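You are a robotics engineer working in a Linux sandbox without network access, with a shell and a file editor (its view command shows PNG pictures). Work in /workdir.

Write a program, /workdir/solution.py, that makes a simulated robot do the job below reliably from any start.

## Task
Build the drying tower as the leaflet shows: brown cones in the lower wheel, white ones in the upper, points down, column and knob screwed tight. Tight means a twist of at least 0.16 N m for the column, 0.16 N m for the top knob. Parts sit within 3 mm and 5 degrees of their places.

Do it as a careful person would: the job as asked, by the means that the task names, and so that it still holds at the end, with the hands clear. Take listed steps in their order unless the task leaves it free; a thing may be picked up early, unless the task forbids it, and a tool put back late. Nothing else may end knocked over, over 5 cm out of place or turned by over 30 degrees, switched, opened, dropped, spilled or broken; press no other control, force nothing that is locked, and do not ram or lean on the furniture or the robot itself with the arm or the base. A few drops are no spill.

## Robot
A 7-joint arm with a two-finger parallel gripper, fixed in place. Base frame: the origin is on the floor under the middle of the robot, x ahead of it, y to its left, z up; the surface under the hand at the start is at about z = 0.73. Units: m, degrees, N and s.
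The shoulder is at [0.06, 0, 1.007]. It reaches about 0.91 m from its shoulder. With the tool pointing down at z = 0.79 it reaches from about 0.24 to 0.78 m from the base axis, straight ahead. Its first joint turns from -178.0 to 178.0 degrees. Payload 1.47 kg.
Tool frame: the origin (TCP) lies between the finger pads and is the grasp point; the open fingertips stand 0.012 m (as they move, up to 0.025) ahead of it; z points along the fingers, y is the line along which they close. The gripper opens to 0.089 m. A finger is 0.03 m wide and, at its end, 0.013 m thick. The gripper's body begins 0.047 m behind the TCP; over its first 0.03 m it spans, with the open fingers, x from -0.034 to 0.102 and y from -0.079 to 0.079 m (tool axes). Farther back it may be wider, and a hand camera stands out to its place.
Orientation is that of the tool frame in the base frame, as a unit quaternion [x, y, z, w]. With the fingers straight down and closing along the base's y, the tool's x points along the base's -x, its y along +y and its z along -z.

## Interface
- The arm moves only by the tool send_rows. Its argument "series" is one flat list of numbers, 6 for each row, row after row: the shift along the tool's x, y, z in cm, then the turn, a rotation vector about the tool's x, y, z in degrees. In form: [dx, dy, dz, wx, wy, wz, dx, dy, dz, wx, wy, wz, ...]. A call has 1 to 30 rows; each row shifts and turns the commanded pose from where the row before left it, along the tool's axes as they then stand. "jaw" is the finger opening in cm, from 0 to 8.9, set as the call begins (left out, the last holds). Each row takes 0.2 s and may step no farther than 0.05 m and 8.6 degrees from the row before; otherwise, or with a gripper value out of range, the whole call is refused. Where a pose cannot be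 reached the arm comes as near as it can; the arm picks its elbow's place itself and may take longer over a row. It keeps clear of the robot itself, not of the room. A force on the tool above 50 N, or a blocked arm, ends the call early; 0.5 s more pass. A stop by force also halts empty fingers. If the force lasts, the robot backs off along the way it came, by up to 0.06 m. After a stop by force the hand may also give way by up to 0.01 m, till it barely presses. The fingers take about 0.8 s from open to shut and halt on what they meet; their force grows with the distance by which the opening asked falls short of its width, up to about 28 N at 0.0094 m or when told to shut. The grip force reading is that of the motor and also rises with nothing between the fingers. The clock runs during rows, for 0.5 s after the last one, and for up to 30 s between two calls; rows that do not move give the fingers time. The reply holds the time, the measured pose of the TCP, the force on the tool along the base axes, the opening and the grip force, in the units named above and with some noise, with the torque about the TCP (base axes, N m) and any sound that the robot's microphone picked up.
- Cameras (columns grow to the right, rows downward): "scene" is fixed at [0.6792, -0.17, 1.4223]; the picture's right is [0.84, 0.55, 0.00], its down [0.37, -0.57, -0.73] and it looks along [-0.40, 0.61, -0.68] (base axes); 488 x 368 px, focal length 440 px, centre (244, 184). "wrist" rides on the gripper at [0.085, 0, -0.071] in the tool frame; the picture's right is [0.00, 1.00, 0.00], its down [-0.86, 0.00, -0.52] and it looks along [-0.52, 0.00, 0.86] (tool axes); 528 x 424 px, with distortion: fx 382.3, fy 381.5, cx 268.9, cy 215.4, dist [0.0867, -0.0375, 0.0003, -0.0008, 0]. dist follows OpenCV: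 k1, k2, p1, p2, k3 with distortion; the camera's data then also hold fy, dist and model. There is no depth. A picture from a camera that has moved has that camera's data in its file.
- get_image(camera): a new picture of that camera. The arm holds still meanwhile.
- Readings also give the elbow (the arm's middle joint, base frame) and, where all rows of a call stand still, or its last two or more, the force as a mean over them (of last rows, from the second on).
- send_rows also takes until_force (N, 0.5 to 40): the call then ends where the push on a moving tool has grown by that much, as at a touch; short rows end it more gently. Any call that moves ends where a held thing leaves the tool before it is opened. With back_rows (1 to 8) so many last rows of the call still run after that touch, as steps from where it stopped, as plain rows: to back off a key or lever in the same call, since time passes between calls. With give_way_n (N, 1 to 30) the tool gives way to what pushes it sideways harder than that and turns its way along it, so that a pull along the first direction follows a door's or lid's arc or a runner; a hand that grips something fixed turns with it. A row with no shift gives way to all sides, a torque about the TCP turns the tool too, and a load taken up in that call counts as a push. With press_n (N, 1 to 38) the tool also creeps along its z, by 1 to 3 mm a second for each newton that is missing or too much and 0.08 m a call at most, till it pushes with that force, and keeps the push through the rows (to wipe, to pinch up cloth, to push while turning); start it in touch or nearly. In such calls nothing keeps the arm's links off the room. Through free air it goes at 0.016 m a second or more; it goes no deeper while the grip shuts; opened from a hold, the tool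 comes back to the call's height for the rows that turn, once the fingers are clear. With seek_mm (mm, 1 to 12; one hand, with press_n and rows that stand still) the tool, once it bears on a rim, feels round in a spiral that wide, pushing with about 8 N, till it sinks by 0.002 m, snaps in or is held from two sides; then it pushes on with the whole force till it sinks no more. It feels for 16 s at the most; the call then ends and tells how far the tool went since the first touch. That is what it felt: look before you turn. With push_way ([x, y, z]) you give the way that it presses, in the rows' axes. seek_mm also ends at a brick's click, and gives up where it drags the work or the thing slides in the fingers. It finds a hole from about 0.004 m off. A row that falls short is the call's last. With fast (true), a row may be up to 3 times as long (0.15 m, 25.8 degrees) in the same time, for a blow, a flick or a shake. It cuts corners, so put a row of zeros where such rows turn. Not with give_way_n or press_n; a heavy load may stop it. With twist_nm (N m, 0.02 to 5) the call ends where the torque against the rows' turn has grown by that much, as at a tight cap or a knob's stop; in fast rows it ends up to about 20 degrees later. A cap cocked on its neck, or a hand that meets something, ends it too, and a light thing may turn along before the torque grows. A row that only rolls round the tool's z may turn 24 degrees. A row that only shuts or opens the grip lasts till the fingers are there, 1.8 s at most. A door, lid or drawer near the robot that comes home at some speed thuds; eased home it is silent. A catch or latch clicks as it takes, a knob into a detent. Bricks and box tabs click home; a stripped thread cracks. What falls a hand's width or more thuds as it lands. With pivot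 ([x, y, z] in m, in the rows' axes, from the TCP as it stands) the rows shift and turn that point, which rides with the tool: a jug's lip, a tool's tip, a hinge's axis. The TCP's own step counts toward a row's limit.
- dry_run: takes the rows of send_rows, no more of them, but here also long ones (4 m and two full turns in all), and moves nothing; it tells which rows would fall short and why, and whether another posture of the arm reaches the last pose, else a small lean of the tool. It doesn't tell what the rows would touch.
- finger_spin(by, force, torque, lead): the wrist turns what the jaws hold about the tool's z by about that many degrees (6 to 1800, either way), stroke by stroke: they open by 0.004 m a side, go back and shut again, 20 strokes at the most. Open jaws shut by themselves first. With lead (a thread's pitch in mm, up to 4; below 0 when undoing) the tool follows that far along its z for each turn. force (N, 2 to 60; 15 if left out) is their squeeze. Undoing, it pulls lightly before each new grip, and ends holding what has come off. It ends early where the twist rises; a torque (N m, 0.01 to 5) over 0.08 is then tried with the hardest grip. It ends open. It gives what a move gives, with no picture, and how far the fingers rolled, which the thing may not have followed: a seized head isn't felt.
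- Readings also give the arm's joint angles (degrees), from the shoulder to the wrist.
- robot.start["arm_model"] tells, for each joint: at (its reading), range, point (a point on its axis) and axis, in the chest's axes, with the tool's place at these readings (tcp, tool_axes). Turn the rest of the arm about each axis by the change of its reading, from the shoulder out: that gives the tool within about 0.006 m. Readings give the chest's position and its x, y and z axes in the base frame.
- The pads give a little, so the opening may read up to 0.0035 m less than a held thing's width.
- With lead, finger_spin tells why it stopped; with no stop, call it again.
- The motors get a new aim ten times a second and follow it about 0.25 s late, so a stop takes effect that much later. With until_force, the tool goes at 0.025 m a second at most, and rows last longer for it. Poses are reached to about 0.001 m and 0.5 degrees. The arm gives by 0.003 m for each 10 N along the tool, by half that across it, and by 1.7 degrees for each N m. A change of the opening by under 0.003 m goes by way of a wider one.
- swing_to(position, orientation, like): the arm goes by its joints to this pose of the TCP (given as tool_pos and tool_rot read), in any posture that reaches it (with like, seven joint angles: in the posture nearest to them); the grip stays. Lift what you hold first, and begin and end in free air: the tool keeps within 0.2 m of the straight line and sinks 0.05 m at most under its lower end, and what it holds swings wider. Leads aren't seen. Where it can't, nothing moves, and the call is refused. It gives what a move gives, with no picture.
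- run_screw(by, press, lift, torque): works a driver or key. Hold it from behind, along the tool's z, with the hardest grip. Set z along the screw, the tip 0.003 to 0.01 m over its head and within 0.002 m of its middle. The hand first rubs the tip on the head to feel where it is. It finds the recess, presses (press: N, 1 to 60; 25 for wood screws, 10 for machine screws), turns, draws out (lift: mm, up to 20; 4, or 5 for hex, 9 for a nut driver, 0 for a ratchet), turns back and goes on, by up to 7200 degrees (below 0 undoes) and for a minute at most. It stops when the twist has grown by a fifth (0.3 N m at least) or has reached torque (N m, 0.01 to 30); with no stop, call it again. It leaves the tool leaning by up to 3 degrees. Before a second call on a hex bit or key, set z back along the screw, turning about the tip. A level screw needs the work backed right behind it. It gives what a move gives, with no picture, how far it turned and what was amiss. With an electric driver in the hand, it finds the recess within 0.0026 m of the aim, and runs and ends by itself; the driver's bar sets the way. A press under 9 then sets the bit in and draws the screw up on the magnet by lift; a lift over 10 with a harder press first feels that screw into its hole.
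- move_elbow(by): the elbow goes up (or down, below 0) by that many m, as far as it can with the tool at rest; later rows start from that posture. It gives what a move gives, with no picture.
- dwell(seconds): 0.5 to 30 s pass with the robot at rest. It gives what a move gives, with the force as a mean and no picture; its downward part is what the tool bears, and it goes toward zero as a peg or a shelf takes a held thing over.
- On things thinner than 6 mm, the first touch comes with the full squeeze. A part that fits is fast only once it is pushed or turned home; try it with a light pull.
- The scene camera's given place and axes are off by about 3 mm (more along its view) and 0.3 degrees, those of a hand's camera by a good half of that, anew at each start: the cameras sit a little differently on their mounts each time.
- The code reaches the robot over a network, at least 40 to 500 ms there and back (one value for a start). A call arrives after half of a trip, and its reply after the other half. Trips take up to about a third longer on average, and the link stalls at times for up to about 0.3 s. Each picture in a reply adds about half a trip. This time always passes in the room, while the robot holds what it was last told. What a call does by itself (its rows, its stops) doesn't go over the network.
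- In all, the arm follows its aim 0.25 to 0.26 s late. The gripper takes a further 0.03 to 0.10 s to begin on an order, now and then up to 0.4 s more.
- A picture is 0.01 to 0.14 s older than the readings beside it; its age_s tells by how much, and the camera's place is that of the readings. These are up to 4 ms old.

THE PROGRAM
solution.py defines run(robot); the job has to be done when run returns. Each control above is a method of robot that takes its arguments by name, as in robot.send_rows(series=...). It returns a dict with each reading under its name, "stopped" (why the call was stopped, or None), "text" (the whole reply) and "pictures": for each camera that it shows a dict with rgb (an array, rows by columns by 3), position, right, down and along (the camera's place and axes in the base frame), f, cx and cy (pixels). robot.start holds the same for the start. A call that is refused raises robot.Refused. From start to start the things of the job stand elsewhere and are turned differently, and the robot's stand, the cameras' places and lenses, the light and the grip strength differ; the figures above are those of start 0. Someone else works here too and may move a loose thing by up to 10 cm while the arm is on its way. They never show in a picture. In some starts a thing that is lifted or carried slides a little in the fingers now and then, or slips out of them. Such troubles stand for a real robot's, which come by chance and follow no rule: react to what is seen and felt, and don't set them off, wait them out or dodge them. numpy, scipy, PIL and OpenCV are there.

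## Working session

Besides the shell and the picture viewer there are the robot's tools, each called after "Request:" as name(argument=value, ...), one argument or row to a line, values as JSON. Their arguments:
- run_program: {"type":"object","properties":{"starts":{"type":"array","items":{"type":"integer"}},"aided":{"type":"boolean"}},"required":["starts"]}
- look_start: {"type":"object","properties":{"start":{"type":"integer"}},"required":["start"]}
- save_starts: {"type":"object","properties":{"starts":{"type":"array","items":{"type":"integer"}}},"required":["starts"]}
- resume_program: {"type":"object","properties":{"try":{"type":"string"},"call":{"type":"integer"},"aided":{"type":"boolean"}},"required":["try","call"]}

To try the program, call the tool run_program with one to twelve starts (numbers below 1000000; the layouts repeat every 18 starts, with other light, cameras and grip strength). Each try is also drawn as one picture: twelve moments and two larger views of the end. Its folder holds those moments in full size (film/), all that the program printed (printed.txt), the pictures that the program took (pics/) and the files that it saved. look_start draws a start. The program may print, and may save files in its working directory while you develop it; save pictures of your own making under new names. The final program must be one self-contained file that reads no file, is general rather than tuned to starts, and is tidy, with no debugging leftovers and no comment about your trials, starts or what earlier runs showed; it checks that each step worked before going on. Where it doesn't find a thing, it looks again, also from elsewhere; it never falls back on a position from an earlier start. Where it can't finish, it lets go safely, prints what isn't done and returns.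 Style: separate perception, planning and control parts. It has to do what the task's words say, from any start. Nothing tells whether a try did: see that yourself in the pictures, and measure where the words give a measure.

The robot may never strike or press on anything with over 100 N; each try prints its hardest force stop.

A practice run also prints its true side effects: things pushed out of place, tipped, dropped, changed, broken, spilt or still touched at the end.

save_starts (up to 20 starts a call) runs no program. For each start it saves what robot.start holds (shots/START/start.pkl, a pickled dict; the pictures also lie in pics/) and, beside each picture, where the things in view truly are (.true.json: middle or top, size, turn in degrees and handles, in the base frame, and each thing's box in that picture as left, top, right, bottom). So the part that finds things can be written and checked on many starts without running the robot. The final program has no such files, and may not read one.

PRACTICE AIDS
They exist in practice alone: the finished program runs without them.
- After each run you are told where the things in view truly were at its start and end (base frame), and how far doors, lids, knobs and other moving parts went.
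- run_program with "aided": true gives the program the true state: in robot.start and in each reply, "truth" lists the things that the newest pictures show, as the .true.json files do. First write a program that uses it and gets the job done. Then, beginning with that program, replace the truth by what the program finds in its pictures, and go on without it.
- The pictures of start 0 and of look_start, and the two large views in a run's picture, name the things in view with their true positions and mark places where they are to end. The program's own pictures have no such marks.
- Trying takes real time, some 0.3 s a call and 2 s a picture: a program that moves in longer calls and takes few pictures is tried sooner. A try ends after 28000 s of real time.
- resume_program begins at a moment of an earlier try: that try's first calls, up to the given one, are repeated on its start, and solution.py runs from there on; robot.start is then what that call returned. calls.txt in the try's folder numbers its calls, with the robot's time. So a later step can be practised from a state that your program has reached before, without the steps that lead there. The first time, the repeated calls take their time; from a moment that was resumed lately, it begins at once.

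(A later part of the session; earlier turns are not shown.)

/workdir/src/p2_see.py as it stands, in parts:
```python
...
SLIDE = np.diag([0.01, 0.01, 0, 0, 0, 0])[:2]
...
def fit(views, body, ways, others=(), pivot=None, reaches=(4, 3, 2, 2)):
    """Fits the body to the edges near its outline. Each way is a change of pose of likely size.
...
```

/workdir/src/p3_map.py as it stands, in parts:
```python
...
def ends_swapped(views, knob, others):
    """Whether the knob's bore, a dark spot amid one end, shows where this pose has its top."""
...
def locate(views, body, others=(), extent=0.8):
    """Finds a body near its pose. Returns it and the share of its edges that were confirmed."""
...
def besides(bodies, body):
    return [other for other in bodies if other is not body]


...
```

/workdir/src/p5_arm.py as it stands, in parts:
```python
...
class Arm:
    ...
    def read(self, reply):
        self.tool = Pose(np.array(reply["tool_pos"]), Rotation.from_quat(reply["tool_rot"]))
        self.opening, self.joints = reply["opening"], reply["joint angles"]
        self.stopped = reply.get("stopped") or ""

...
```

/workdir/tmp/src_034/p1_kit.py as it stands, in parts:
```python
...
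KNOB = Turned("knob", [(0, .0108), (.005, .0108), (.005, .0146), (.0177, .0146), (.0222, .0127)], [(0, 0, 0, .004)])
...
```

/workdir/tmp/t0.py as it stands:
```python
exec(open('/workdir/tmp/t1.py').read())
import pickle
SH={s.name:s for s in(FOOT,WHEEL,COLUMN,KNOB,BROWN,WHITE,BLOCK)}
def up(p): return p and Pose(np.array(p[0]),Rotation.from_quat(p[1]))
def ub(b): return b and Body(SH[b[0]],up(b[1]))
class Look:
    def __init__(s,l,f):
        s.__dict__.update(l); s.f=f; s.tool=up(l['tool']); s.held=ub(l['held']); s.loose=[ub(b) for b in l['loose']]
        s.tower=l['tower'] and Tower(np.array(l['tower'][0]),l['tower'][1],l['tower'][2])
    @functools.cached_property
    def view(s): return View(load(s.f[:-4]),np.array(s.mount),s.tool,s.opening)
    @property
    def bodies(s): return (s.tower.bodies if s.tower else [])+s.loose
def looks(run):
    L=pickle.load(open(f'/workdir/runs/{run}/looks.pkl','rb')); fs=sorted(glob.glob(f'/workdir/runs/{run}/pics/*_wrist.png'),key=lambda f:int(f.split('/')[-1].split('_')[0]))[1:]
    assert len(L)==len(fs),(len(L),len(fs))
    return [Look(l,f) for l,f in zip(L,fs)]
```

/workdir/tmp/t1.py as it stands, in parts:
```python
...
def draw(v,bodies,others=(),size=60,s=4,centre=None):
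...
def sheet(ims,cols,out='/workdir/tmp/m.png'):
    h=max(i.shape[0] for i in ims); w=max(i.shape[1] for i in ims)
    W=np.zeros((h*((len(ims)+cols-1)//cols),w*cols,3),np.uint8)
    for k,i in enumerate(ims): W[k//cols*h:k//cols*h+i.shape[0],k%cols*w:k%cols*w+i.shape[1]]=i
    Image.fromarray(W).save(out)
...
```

Request:
run_program(
  starts=[84,85,86,87,88,89,90,91,92,93],
  aided=true,
)

```text
start 84: the program ran to its end; ended at 1389 s after 501 calls; force stops 0; side effects: none; picture: runs/036_start84/film.png
truly, at the start (base frame, m): tower foot middle [0.275, 0.481, 0.765], turned 148.0 degrees; cone wheel middle [0.064, 0.537, 0.75], turned 134.0 degrees; cone wheel middle [0.197, 0.671, 0.75], turned -64.0 degrees; brown cone middle [0.415, 0.34, 0.78], turned -74.0 degrees; brown cone middle [0.425, 0.304, 0.78], turned -74.0 degrees; brown cone middle [0.436, 0.267, 0.78], turned -74.0 degrees; brown cone middle [0.446, 0.231, 0.78], turned -74.0 degrees; brown cone middle [0.457, 0.194, 0.78], turned -74.0 degrees; white cone middle [0.458, 0.353, 0.78], turned -74.0 degrees; white cone middle [0.469, 0.316, 0.78], turned -74.0 degrees; white cone middle [0.479, 0.279, 0.78], turned -74.0 degrees; white cone middle [0.489, 0.243, 0.78], turned -74.0 degrees; white cone middle [0.5, 0.206, 0.78], turned -74.0 degrees; column middle [-0.039, 0.59, 0.786], turned -37.0 degrees; top knob middle [0.187, 0.3, 0.741], turned -9.0 degrees; carrying block middle [0.457, 0.273, 0.745], turned -74.0 degrees
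truly, at the end (base frame, m): tower foot middle [0.275, 0.481, 0.765], turned 148.0 degrees; cone wheel middle [0.275, 0.481, 0.872], turned 137.0 degrees; cone wheel middle [0.275, 0.481, 0.77], turned -76.0 degrees; brown cone middle [0.236, 0.457, 0.795], turned -88.0 degrees; brown cone middle [0.24, 0.51, 0.795], turned -40.0 degrees; white cone middle [0.295, 0.523, 0.897], turned -49.0 degrees; white cone middle [0.283, 0.436, 0.897], turned -29.0 degrees; white cone middle [0.321, 0.475, 0.897], turned -27.0 degrees; white cone middle [0.242, 0.512, 0.897], turned -53.0 degrees; white cone middle [0.235, 0.459, 0.897], turned -54.0 degrees; column middle [0.275, 0.481, 0.847], turned -70.0 degrees; top knob middle [0.275, 0.481, 0.904], turned 2.0 degrees; carrying block middle [0.457, 0.273, 0.745], turned -74.0 degrees; leaflet middle [0.609, 0.561, 0.863], turned -33.0 degrees
RESULT built

start 85: the program ran to its end; ended at 921 s after 363 calls; force stops 0; side effects: none; picture: runs/036_start85/film.png
truly, at the start (base frame, m): tower foot middle [0.369, 0.369, 0.765], turned 39.0 degrees; cone wheel middle [0.158, 0.413, 0.75], turned -21.0 degrees; cone wheel middle [0.236, 0.598, 0.75], turned -43.0 degrees; brown cone middle [0.404, 0.185, 0.78], turned -27.0 degrees; brown cone middle [0.438, 0.168, 0.78], turned -27.0 degrees; brown cone middle [0.472, 0.151, 0.78], turned -27.0 degrees; brown cone middle [0.505, 0.133, 0.78], turned -27.0 degrees; brown cone middle [0.539, 0.116, 0.78], turned -27.0 degrees; white cone middle [0.424, 0.225, 0.78], turned -27.0 degrees; white cone middle [0.458, 0.208, 0.78], turned -27.0 degrees; white cone middle [0.492, 0.191, 0.78], turned -27.0 degrees; white cone middle [0.526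, 0.173, 0.78], turned -27.0 degrees; white cone middle [0.56, 0.156, 0.78], turned -27.0 degrees; carrying block middle [0.482, 0.171, 0.745], turned -27.0 degrees
truly, at the end (base frame, m): tower foot middle [0.369, 0.369, 0.765], turned 39.0 degrees; cone wheel middle [0.369, 0.369, 0.872], turned -24.0 degrees; cone wheel middle [0.369, 0.369, 0.77], turned -94.0 degrees; brown cone middle [0.365, 0.323, 0.795], turned 70.0 degrees; brown cone middle [0.412, 0.351, 0.795], turned -17.0 degrees; brown cone middle [0.324, 0.359, 0.795], turned 14.0 degrees; white cone middle [0.365, 0.324, 0.897], turned 48.0 degrees; white cone middle [0.411, 0.351, 0.897], turned -6.0 degrees; white cone middle [0.346, 0.409, 0.897], turned 29.0 degrees; white cone middle [0.324, 0.359, 0.897], turned 22.0 degrees; white cone middle [0.4, 0.403, 0.897], turned 51.0 degrees; column middle [0.369, 0.369, 0.847], turned -98.0 degrees; top knob middle [0.369, 0.369, 0.904], turned -176.0 degrees; carrying block middle [0.481, 0.17, 0.745], turned -27.0 degrees; leaflet middle [0.65, 0.471, 0.863], turned -49.0 degrees
RESULT built

start 86: the program ran to its end; ended at 1376 s after 509 calls; force stops 0; side effects: none; picture: runs/036_start86/film.png
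truly, at the start (base frame, m): tower foot middle [0.342, 0.452, 0.765], turned -46.0 degrees; cone wheel middle [0.16, 0.562, 0.75], turned -135.0 degrees; cone wheel middle [0.376, 0.672, 0.75], turned 37.0 degrees; brown cone middle [0.479, 0.396, 0.78], turned -58.0 degrees; brown cone middle [0.499, 0.364, 0.78], turned -58.0 degrees; brown cone middle [0.519, 0.331, 0.78], turned -58.0 degrees; brown cone middle [0.539, 0.299, 0.78], turned -58.0 degrees; brown cone middle [0.559, 0.267, 0.78], turned -58.0 degrees; white cone middle [0.517, 0.42, 0.78], turned -58.0 degrees; white cone middle [0.537, 0.387, 0.78], turned -58.0 degrees; white cone middle [0.557, 0.355, 0.78], turned -58.0 degrees; white cone middle [0.577, 0.323, 0.78], turned -58.0 degrees; white cone middle [0.597, 0.291, 0.78], turned -58.0 degrees; column middle [0.249, 0.761, 0.786], turned -69.0 degrees; top knob middle [0.259, 0.374, 0.741], turned -125.0 degrees
truly, at the end (base frame, m): tower foot middle [0.345, 0.457, 0.765], turned -51.0 degrees; cone wheel middle [0.345, 0.457, 0.872], turned 180.0 degrees; cone wheel middle [0.345, 0.457, 0.77], turned 57.0 degrees; brown cone middle [0.347, 0.411, 0.795], turned -25.0 degrees; brown cone middle [0.391, 0.444, 0.795], turned -84.0 degrees; white cone middle [0.383, 0.43, 0.897], turned -48.0 degrees; white cone middle [0.383, 0.484, 0.897], turned -56.0 degrees; white cone middle [0.332, 0.413, 0.897], turned -52.0 degrees; white cone middle [0.331, 0.501, 0.897], turned -48.0 degrees; white cone middle [0.3, 0.457, 0.897], turned 20.0 degrees; top knob middle [0.345, 0.457, 0.904], turned 98.0 degrees; carrying block middle [0.538, 0.343, 0.745], turned -58.0 degrees
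RESULT built

start 87: the program ran to its end; ended at 1746 s after 672 calls; force stops 1, the hardest at 53 N; side effects: none; picture: runs/036_start87/film.png
truly, at the start (base frame, m): tower foot middle [0.297, 0.327, 0.765], turned -42.0 degrees; cone wheel middle [0.191, 0.466, 0.75], turned -89.0 degrees; cone wheel middle [0.3, 0.669, 0.75], turned 13.0 degrees; brown cone middle [0.41, 0.44, 0.78], turned -50.0 degrees; brown cone middle [0.434, 0.411, 0.78], turned -50.0 degrees; brown cone middle [0.459, 0.382, 0.78], turned -50.0 degrees; brown cone middle [0.483, 0.352, 0.78], turned -50.0 degrees; brown cone middle [0.508, 0.323, 0.78], turned -50.0 degrees; white cone middle [0.444, 0.469, 0.78], turned -50.0 degrees; white cone middle [0.469, 0.44, 0.78], turned -50.0 degrees; white cone middle [0.493, 0.411, 0.78], turned -50.0 degrees; white cone middle [0.518, 0.382, 0.78], turned -50.0 degrees; white cone middle [0.542, 0.352, 0.78], turned -50.0 degrees; column middle [0.11, 0.72, 0.786], turned -61.0 degrees; top knob middle [0.411, 0.574, 0.741], turned -59.0 degrees
truly, at the end (base frame, m): tower foot middle [0.298, 0.327, 0.765], turned -42.0 degrees; cone wheel middle [0.298, 0.326, 0.872], turned -159.0 degrees; cone wheel middle [0.298, 0.327, 0.77], turned -17.0 degrees; brown cone middle [0.299, 0.282, 0.795], turned -9.0 degrees; brown cone middle [0.342, 0.311, 0.795], turned -130.0 degrees; brown cone middle [0.255, 0.313, 0.795], turned -55.0 degrees; white cone middle [0.323, 0.365, 0.897], turned -19.0 degrees; white cone middle [0.342, 0.315, 0.897], turned -126.0 degrees; white cone middle [0.3, 0.28, 0.897], turned -47.0 degrees; white cone middle [0.269, 0.362, 0.897], turned -80.0 degrees; white cone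 middle [0.255, 0.31, 0.897], turned -33.0 degrees; column middle [0.298, 0.327, 0.847], turned -115.0 degrees; top knob middle [0.298, 0.327, 0.904], turned -114.0 degrees; carrying block middle [0.476, 0.396, 0.745], turned -50.0 degrees
RESULT built

start 88: the program ran to its end; ended at 1785 s after 588 calls; force stops 0; side effects: none; picture: runs/036_start88/film.png
truly, at the start (base frame, m): tower foot middle [0.336, 0.023, 0.765], turned -173.0 degrees; cone wheel middle [0.411, 0.265, 0.75], turned 94.0 degrees; cone wheel middle [0.564, 0.319, 0.75], turned -7.0 degrees; brown cone middle [0.467, -0.055, 0.78], turned -88.0 degrees; brown cone middle [0.468, -0.093, 0.78], turned -88.0 degrees; brown cone middle [0.47, -0.131, 0.78], turned -88.0 degrees; brown cone middle [0.471, -0.169, 0.78], turned -88.0 degrees; brown cone middle [0.473, -0.207, 0.78], turned -88.0 degrees; white cone middle [0.512, -0.053, 0.78], turned -88.0 degrees; white cone middle [0.513, -0.091, 0.78], turned -88.0 degrees; white cone middle [0.515, -0.129, 0.78], turned -88.0 degrees; white cone middle [0.516, -0.167, 0.78], turned -88.0 degrees; white cone middle [0.518, -0.205, 0.78], turned -88.0 degrees; column middle [0.337, 0.404, 0.786], turned -106.0 degrees; top knob middle [0.585, -0.034, 0.741], turned -31.0 degrees; carrying block middle [0.492, -0.13, 0.745], turned -88.0 degrees
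truly, at the end (base frame, m): tower foot middle [0.336, 0.023, 0.765], turned -173.0 degrees; cone wheel middle [0.336, 0.023, 0.872], turned 76.0 degrees; cone wheel middle [0.336, 0.023, 0.77], turned -140.0 degrees; brown cone middle [0.301, -0.007, 0.795], turned -141.0 degrees; brown cone middle [0.297, 0.048, 0.795], turned -32.0 degrees; brown cone middle [0.353, -0.019, 0.795], turned -131.0 degrees; brown cone middle [0.382, 0.027, 0.795], turned 2.0 degrees; white cone middle [0.297, 0.047, 0.897], turned -63.0 degrees; white cone middle [0.353, -0.02, 0.897], turned -60.0 degrees; white cone middle [0.348, 0.068, 0.897], turned -88.0 degrees; white cone middle [0.301, -0.006, 0.897], turned -49.0 degrees; white cone middle [0.382, 0.026, 0.897], turned -58.0 degrees; column middle [0.336, 0.023, 0.847], turned 141.0 degrees; top knob middle [0.336, 0.023, 0.904], turned -44.0 degrees; carrying block middle [0.492, -0.13, 0.745], turned -88.0 degrees
RESULT built

start 89: the program ran to its end; ended at 1200 s after 484 calls; force stops 0; side effects: none; picture: runs/036_start89/film.png
truly, at the start (base frame, m): tower foot middle [0.391, 0.458, 0.765], turned -128.0 degrees; cone wheel middle [0.205, 0.575, 0.75], turned 47.0 degrees; cone wheel middle [0.276, 0.745, 0.75], turned -120.0 degrees; brown cone middle [0.43, 0.275, 0.78], turned -39.0 degrees; brown cone middle [0.46, 0.251, 0.78], turned -39.0 degrees; brown cone middle [0.489, 0.227, 0.78], turned -39.0 degrees; brown cone middle [0.519, 0.204, 0.78], turned -39.0 degrees; brown cone middle [0.549, 0.18, 0.78], turned -39.0 degrees; white cone middle [0.458, 0.31, 0.78], turned -39.0 degrees; white cone middle [0.488, 0.286, 0.78], turned -39.0 degrees; white cone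 middle [0.517, 0.262, 0.78], turned -39.0 degrees; white cone middle [0.547, 0.239, 0.78], turned -39.0 degrees; white cone middle [0.577, 0.215, 0.78], turned -39.0 degrees; column middle [0.033, 0.66, 0.786], turned -79.0 degrees; top knob middle [0.43, 0.582, 0.741], turned -152.0 degrees; carrying block middle [0.503, 0.245, 0.745], turned -39.0 degrees
truly, at the end (base frame, m): tower foot middle [0.391, 0.458, 0.765], turned -128.0 degrees; cone wheel middle [0.391, 0.458, 0.872], turned 54.0 degrees; cone wheel middle [0.391, 0.458, 0.77], turned -89.0 degrees; brown cone middle [0.435, 0.445, 0.795], turned -81.0 degrees; brown cone middle [0.348, 0.444, 0.795], turned -39.0 degrees; brown cone middle [0.391, 0.412, 0.795], turned 12.0 degrees; white cone middle [0.458, 0.31, 0.78], turned -39.0 degrees; white cone middle [0.488, 0.286, 0.78], turned -39.0 degrees; white cone middle [0.517, 0.262, 0.78], turned -39.0 degrees; white cone middle [0.547, 0.239, 0.78], turned -39.0 degrees; white cone middle [0.577, 0.215, 0.78], turned -39.0 degrees; column middle [0.391, 0.458, 0.847], turned -120.0 degrees; leaflet middle [0.645, 0.709, 0.863], turned -40.0 degrees
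RESULT the knob is not where it was

start 90: the program ran to its end; ended at 1573 s after 557 calls; force stops 0; side effects: none; picture: runs/036_start90/film.png
truly, at the start (base frame, m): tower foot middle [0.254, 0.35, 0.765], turned -80.0 degrees; cone wheel middle [0.414, 0.527, 0.75], turned -33.0 degrees; cone wheel middle [0.229, 0.634, 0.75], turned -43.0 degrees; brown cone middle [0.431, 0.297, 0.78], turned -41.0 degrees; brown cone middle [0.46, 0.272, 0.78], turned -41.0 degrees; brown cone middle [0.489, 0.248, 0.78], turned -41.0 degrees; brown cone middle [0.517, 0.223, 0.78], turned -41.0 degrees; brown cone middle [0.546, 0.198, 0.78], turned -41.0 degrees; white cone middle [0.46, 0.331, 0.78], turned -41.0 degrees; white cone middle [0.489, 0.307, 0.78], turned -41.0 degrees; white cone middle [0.518, 0.282, 0.78], turned -41.0 degrees; white cone middle [0.547, 0.257, 0.78], turned -41.0 degrees; white cone middle [0.576, 0.233, 0.78], turned -41.0 degrees; column middle [0.031, 0.634, 0.786], turned -31.0 degrees; top knob middle [0.163, 0.55, 0.741], turned -73.0 degrees; carrying block middle [0.503, 0.265, 0.745], turned -41.0 degrees
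truly, at the end (base frame, m): tower foot middle [0.254, 0.347, 0.765], turned -80.0 degrees; cone wheel middle [0.254, 0.347, 0.872], turned -78.0 degrees; cone wheel middle [0.254, 0.347, 0.77], turned -78.0 degrees; brown cone middle [0.263, 0.301, 0.795], turned 121.0 degrees; brown cone middle [0.3, 0.341, 0.795], turned -66.0 degrees; brown cone middle [0.214, 0.324, 0.795], turned -33.0 degrees; white cone middle [0.299, 0.343, 0.897], turned 19.0 degrees; white cone middle [0.22, 0.377, 0.897], turned -30.0 degrees; white cone middle [0.214, 0.324, 0.897], turned -8.0 degrees; white cone middle [0.264, 0.301, 0.897], turned -37.0 degrees; white cone middle [0.273, 0.389, 0.897], turned -4.0 degrees; column middle [0.254, 0.347, 0.847], turned -128.0 degrees; top knob middle [0.254, 0.347, 0.904], turned -110.0 degrees; carrying block middle [0.503, 0.264, 0.745], turned -41.0 degrees
RESULT built

start 91: the program ran to its end; ended at 1132 s after 454 calls; force stops 0; side effects: none; picture: runs/036_start91/film.png
truly, at the start (base frame, m): tower foot middle [0.422, 0.397, 0.765], turned 44.0 degrees; cone wheel middle [0.186, 0.464, 0.75], turned -124.0 degrees; cone wheel middle [0.23, 0.728, 0.75], turned 163.0 degrees; brown cone middle [0.507, 0.267, 0.78], turned -22.0 degrees; brown cone middle [0.542, 0.252, 0.78], turned -22.0 degrees; brown cone middle [0.578, 0.238, 0.78], turned -22.0 degrees; brown cone middle [0.613, 0.224, 0.78], turned -22.0 degrees; brown cone middle [0.648, 0.209, 0.78], turned -22.0 degrees; white cone middle [0.524, 0.308, 0.78], turned -22.0 degrees; white cone middle [0.559, 0.294, 0.78], turned -22.0 degrees; white cone middle [0.595, 0.28, 0.78], turned -22.0 degrees; white cone middle [0.63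, 0.265, 0.78], turned -22.0 degrees; white cone middle [0.665, 0.251, 0.78], turned -22.0 degrees; column middle [0.287, 0.616, 0.786], turned -71.0 degrees; top knob middle [0.329, 0.248, 0.741], turned -8.0 degrees; carrying block middle [0.586, 0.259, 0.745], turned -22.0 degrees
truly, at the end (base frame, m): tower foot middle [0.422, 0.397, 0.765], turned 45.0 degrees; cone wheel middle [0.421, 0.397, 0.872], turned -170.0 degrees; cone wheel middle [0.421, 0.397, 0.77], turned 118.0 degrees; brown cone middle [0.399, 0.438, 0.795], turned 59.0 degrees; brown cone middle [0.415, 0.35, 0.795], turned 72.0 degrees; brown cone middle [0.375, 0.388, 0.795], turned 11.0 degrees; white cone middle [0.376, 0.389, 0.897], turned 45.0 degrees; white cone middle [0.4, 0.438, 0.897], turned -59.0 degrees; white cone middle [0.415, 0.351, 0.897], turned -3.0 degrees; white cone middle [0.462, 0.377, 0.897], turned 43.0 degrees; white cone middle [0.454, 0.43, 0.897], turned 47.0 degrees; top knob middle [0.422, 0.397, 0.904], turned -18.0 degrees; leaflet middle [0.593, 0.594, 0.863], turned -34.0 degrees; carrying block middle [0.586, 0.258, 0.745], turned -22.0 degrees
RESULT built

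start 92: the program ran to its end; ended at 1230 s after 484 calls; force stops 0; side effects: none; picture: runs/036_start92/film.png
truly, at the start (base frame, m): tower foot middle [0.338, 0.488, 0.765], turned -110.0 degrees; cone wheel middle [0.08, 0.537, 0.75], turned -38.0 degrees; cone wheel middle [0.202, 0.658, 0.75], turned -136.0 degrees; brown cone middle [0.43, 0.361, 0.78], turned -59.0 degrees; brown cone middle [0.449, 0.328, 0.78], turned -59.0 degrees; brown cone middle [0.469, 0.295, 0.78], turned -59.0 degrees; brown cone middle [0.488, 0.263, 0.78], turned -59.0 degrees; brown cone middle [0.508, 0.23, 0.78], turned -59.0 degrees; white cone middle [0.468, 0.384, 0.78], turned -59.0 degrees; white cone middle [0.488, 0.351, 0.78], turned -59.0 degrees; white cone middle [0.507, 0.318, 0.78], turned -59.0 degrees; white cone middle [0.527, 0.286, 0.78], turned -59.0 degrees; white cone middle [0.546, 0.253, 0.78], turned -59.0 degrees; column middle [0.014, 0.742, 0.786], turned -34.0 degrees; top knob middle [0.42, 0.607, 0.741], turned 95.0 degrees; carrying block middle [0.488, 0.307, 0.745], turned -59.0 degrees
truly, at the end (base frame, m): tower foot middle [0.338, 0.488, 0.765], turned -110.0 degrees; cone wheel middle [0.337, 0.488, 0.872], turned -82.0 degrees; cone wheel middle [0.338, 0.488, 0.77], turned -154.0 degrees; brown cone middle [0.358, 0.529, 0.795], turned -45.0 degrees; brown cone middle [0.296, 0.468, 0.795], turned -68.0 degrees; brown cone middle [0.305, 0.521, 0.795], turned 64.0 degrees; white cone middle [0.359, 0.529, 0.897], turned -43.0 degrees; white cone middle [0.343, 0.442, 0.897], turned -85.0 degrees; white cone middle [0.382, 0.48, 0.897], turned -34.0 degrees; white cone middle [0.305, 0.522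, 0.897], turned -16.0 degrees; white cone middle [0.295, 0.468, 0.897], turned -54.0 degrees; column middle [0.338, 0.488, 0.847], turned -78.0 degrees; top knob middle [0.338, 0.488, 0.904], turned 53.0 degrees; carrying block middle [0.487, 0.307, 0.745], turned -59.0 degrees; leaflet middle [0.492, 0.774, 0.863], turned -46.0 degrees
RESULT built

start 93: the program ran to its end; ended at 1434 s after 526 calls; force stops 0; side effects: none; picture: runs/036_start93/film.png
truly, at the start (base frame, m): tower foot middle [0.138, 0.406, 0.765], turned 21.0 degrees; cone wheel middle [-0.03, 0.572, 0.75], turned -164.0 degrees; cone wheel middle [0.217, 0.752, 0.75], turned -132.0 degrees; brown cone middle [0.379, 0.39, 0.78], turned -61.0 degrees; brown cone middle [0.397, 0.356, 0.78], turned -61.0 degrees; brown cone middle [0.416, 0.323, 0.78], turned -61.0 degrees; brown cone middle [0.434, 0.29, 0.78], turned -61.0 degrees; brown cone middle [0.452, 0.257, 0.78], turned -61.0 degrees; white cone middle [0.418, 0.411, 0.78], turned -61.0 degrees; white cone middle [0.437, 0.378, 0.78], turned -61.0 degrees; white cone middle [0.455, 0.345, 0.78], turned -61.0 degrees; white cone middle [0.474, 0.312, 0.78], turned -61.0 degrees; white cone middle [0.492, 0.278, 0.78], turned -61.0 degrees; column middle [0.09, 0.639, 0.786], turned -30.0 degrees; top knob middle [0.202, 0.593, 0.741], turned -70.0 degrees; carrying block middle [0.435, 0.334, 0.745], turned -61.0 degrees
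truly, at the end (base frame, m): tower foot middle [0.138, 0.406, 0.765], turned 21.0 degrees; cone wheel middle [0.138, 0.406, 0.872], turned 151.0 degrees; cone wheel middle [0.138, 0.406, 0.77], turned 151.0 degrees; brown cone middle [0.156, 0.364, 0.795], turned -64.0 degrees; brown cone middle [0.104, 0.374, 0.795], turned -17.0 degrees; brown cone middle [0.184, 0.411, 0.795], turned -51.0 degrees; white cone middle [0.148, 0.451, 0.897], turned -165.0 degrees; white cone middle [0.104, 0.375, 0.897], turned 7.0 degrees; white cone middle [0.099, 0.428, 0.897], turned 9.0 degrees; white cone middle [0.157, 0.364, 0.897], turned 6.0 degrees; white cone middle [0.184, 0.41, 0.897], turned -91.0 degrees; top knob middle [0.138, 0.406, 0.904], turned -57.0 degrees; carrying block middle [0.435, 0.334, 0.745], turned -61.0 degrees
RESULT built
```

```bash
cd /workdir; grep -B3 "knob is not where" runs/036_start89/dev.log | grep -E "take|locate" | cut -c1-150 | head -6; for s in 87 91 92 93; do echo == $s; grep -B2 -A2 "NOT IN PLACE" runs/036_start$s/dev.log | grep -E "seated|tower share" | cut -c1-120; done; grep -c "NOT IN PLACE" runs/03[124]*/dev.log | grep -v ":0"; cat > tmp/k2.py <<'EOF'
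exec(open('/workdir/tmp/t0.py').read())
ims=[]
for l in looks('036_start89'):
    if 360<l.n<410 and 'confirm' in l.tag:
        k=[b for b in l.loose if b.shape is KNOB][0]; o=besides(l.bodies,k)
        b,s=locate([l.view],k,o,.8); print(l.n,s,fit([l.view],b,SLIDE,o)[1],ends_swapped([l.view],b,o))
        ims+=[draw(l.view,[b],size=70,s=3)]
sheet(ims,4)
EOF
python tmp/k2.py
```

```text
#362 t=884.5 cpu=209 take knob(0.66@57 z11) lean 0 r=0.660 roll=90 pitch=-40 J=[44, 32, 24, 78, -13, 72, -123]
  locate knob share 0.52 moved [-0.7  0.8  0. ] 0.0 err [-1.1  0.3  0.1] lean 0.0/0
  locate knob share 0.00 moved [ 4.2 -4.   0. ] 0.0 err [ 3.  -3.7  0.1] lean 0.0/0
#399 t=978.6 cpu=240 take knob(0.66@57 z11) lean 0 r=0.661 roll=90 pitch=-40 J=[45, 32, 23, 78, -12, 72, -124]
  locate knob share 0.52 moved [-0.9  0.4  0. ] 0.0 err [-1.2 -0.   0.1] lean 0.0/0
  locate knob share 0.00 moved [ 4.2 -3.6  0. ] 0.0 err [ 3.1 -3.6  0.1] lean 0.0/0
== 87
  tower share 0.67 moved [0. 0. 0.] [ 0.  -0.3] err [-0.2 -0.3  0. ] lean 0.0/0 yaw -0.3
  seated white cone share 0.82 dz 5.5 lean 2.7 err [ 0.3 -0.8  0. ] lean 0.0/0
  tower share 0.65 moved [0. 0. 0.] [0.  0.2] err [-0.2 -0.3  0. ] lean 0.0/0 yaw -0.1
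  seated white cone share 0.86 dz 1.3 lean 0.6 err [ 0.2 -0.7  0. ] lean 0.0/0
  tower share 0.59 moved [0. 0. 0.] [ 0.  -0.3] err [ 0.  -0.5  0. ] lean 0.0/0 yaw 0.0
  seated white cone share 0.13 dz -0.0 lean 0.4 err [-18.9  49.1   0. ] lean 0.0/0
== 91
  tower share 0.55 moved [0. 0. 0.] [1.4 0. ] err [0.1 0.4 0. ] lean 0.0/0 yaw 1.0
  seated brown cone share 0.00 dz 0.0 lean 0.0 err [0.5 0.3 0. ] lean 0.0/0
  tower share 0.62 moved [0. 0. 0.] [-0.7  0. ] err [0.1 0.4 0. ] lean 0.0/0 yaw 0.2
  seated brown cone share 0.75 dz 1.4 lean 1.0 err [0.3 0.9 0. ] lean 0.0/0
  tower share 0.75 moved [0. 0. 0.] [ 0.  -0.3] err [ 0.1 -0.6  0. ] lean 0.0/0 yaw 0.1
  seated white cone share 0.89 dz 4.0 lean 1.7 err [ 0.  -0.5  0. ] lean 0.0/0
  tower share 0.67 moved [0. 0. 0.] [0.  0.1] err [ 0.1 -0.6  0. ] lean 0.0/0 yaw 0.1
  seated white cone share 0.89 dz 1.1 lean 0.2 err [-0.  -0.4  0. ] lean 0.0/0
== 92
  tower share 0.51 moved [0. 0. 0.] [-1.9  0. ] err [-1.8  0.4  0. ] lean 0.0/0 yaw -1.8
  seated brown cone share 0.00 dz 0.0 lean 0.0 err [-1.8 -0.3  0. ] lean 0.0/0
  tower share 0.68 moved [0. 0. 0.] [1.4 0. ] err [-1.8  0.4  0. ] lean 0.0/0 yaw -0.4
  seated brown cone share 0.87 dz 0.7 lean 0.2 err [-0.7 -0.2  0. ] lean 0.0/0
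  tower share 0.73 moved [0. 0. 0.] [0. 1.] err [-0.8  0.4  0. ] lean 0.0/0 yaw 0.5
  seated white cone share 0.85 dz 4.0 lean 1.5 err [-1.6  0.2  0. ] lean 0.0/0
  tower share 0.70 moved [0. 0. 0.] [0. 0.] err [-0.8  0.4  0. ] lean 0.0/0 yaw 0.5
  seated white cone share 0.88 dz 1.3 lean 0.6 err [-1.6  0.2  0. ] lean 0.0/0
  tower share 0.64 moved [0. 0. 0.] [ 0.  71.5] err [-0.8  0.4  0. ] lean 0.0/0 yaw -0.2
  seated white cone share 0.00 dz 0.0 lean 0.0 err [ -8.9 -53.4   0. ] lean 0.0/0
  tower share 0.56 moved [0. 0. 0.] [ 0.  -0.1] err [-0.8  0.4  0. ] lean 0.0/0 yaw -0.3
  seated white cone share 0.13 dz 0.7 lean 0.2 err [ -8.9 -53.3   0. ] lean 0.0/0
== 93
  tower share 0.53 moved [0. 0. 0.] [-0.2  0. ] err [ 1.4 -1.1  0. ] lean 0.0/0 yaw -0.4
  seated brown cone share 0.00 dz 0.0 lean 0.0 err [ 1.5 -0.9  0. ] lean 0.0/0
  tower share 0.72 moved [0. 0. 0.] [-0.2  0. ] err [ 1.4 -1.1  0. ] lean 0.0/0 yaw -0.6
  seated brown cone share 0.82 dz 0.5 lean 1.1 err [ 1.4 -1.   0. ] lean 0.0/0
  tower share 0.70 moved [0. 0. 0.] [-0.6  0. ] err [ 0.4 -1.1  0. ] lean 0.0/0 yaw -0.9
  seated brown cone share 0.87 dz 4.0 lean 1.7 err [ 0.1 -1.2  0. ] lean 0.0/0
  tower share 0.71 moved [0. 0. 0.] [0.2 0. ] err [ 0.4 -1.1  0. ] lean 0.0/0 yaw -0.7
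  seated brown cone share 0.85 dz 1.6 lean 0.3 err [ 0.1 -1.   0. ] lean 0.0/0
  tower share 0.68 moved [0. 0. 0.] [0. 0.] err [ 0.4 -1.1  0. ] lean 0.0/0 yaw -0.6
  seated white cone share 0.77 dz 4.4 lean 2.3 err [-0.6 -1.   0. ] lean 0.0/0
  tower share 0.62 moved [0. 0. 0.] [0.  0.2] err [ 0.4 -1.1  0. ] lean 0.0/0 yaw -0.4
  seated white cone share 0.80 dz 1.6 lean 0.5 err [-0.5 -0.9  0. ] lean 0.0/0
runs/031_start44/dev.log:1
runs/031_start45/dev.log:1
runs/031_start49/dev.log:3
runs/032_start54/dev.log:1
runs/032_start56/dev.log:2
runs/032_start58/dev.log:1
runs/032_start60/dev.log:1
runs/032_start61/dev.log:1
runs/032_start66/dev.log:1
runs/032_start68/dev.log:3
runs/032_start71/dev.log:1
runs/034_start73/dev.log:2
runs/034_start74/dev.log:1
runs/034_start82/dev.log:2
367 0.5230366587638855 0.5300129652023315 False
370 0.0 0.49844595789909363 True
404 0.515627920627594 0.5360304117202759 False
407 0.0 0.47651344537734985 True
```

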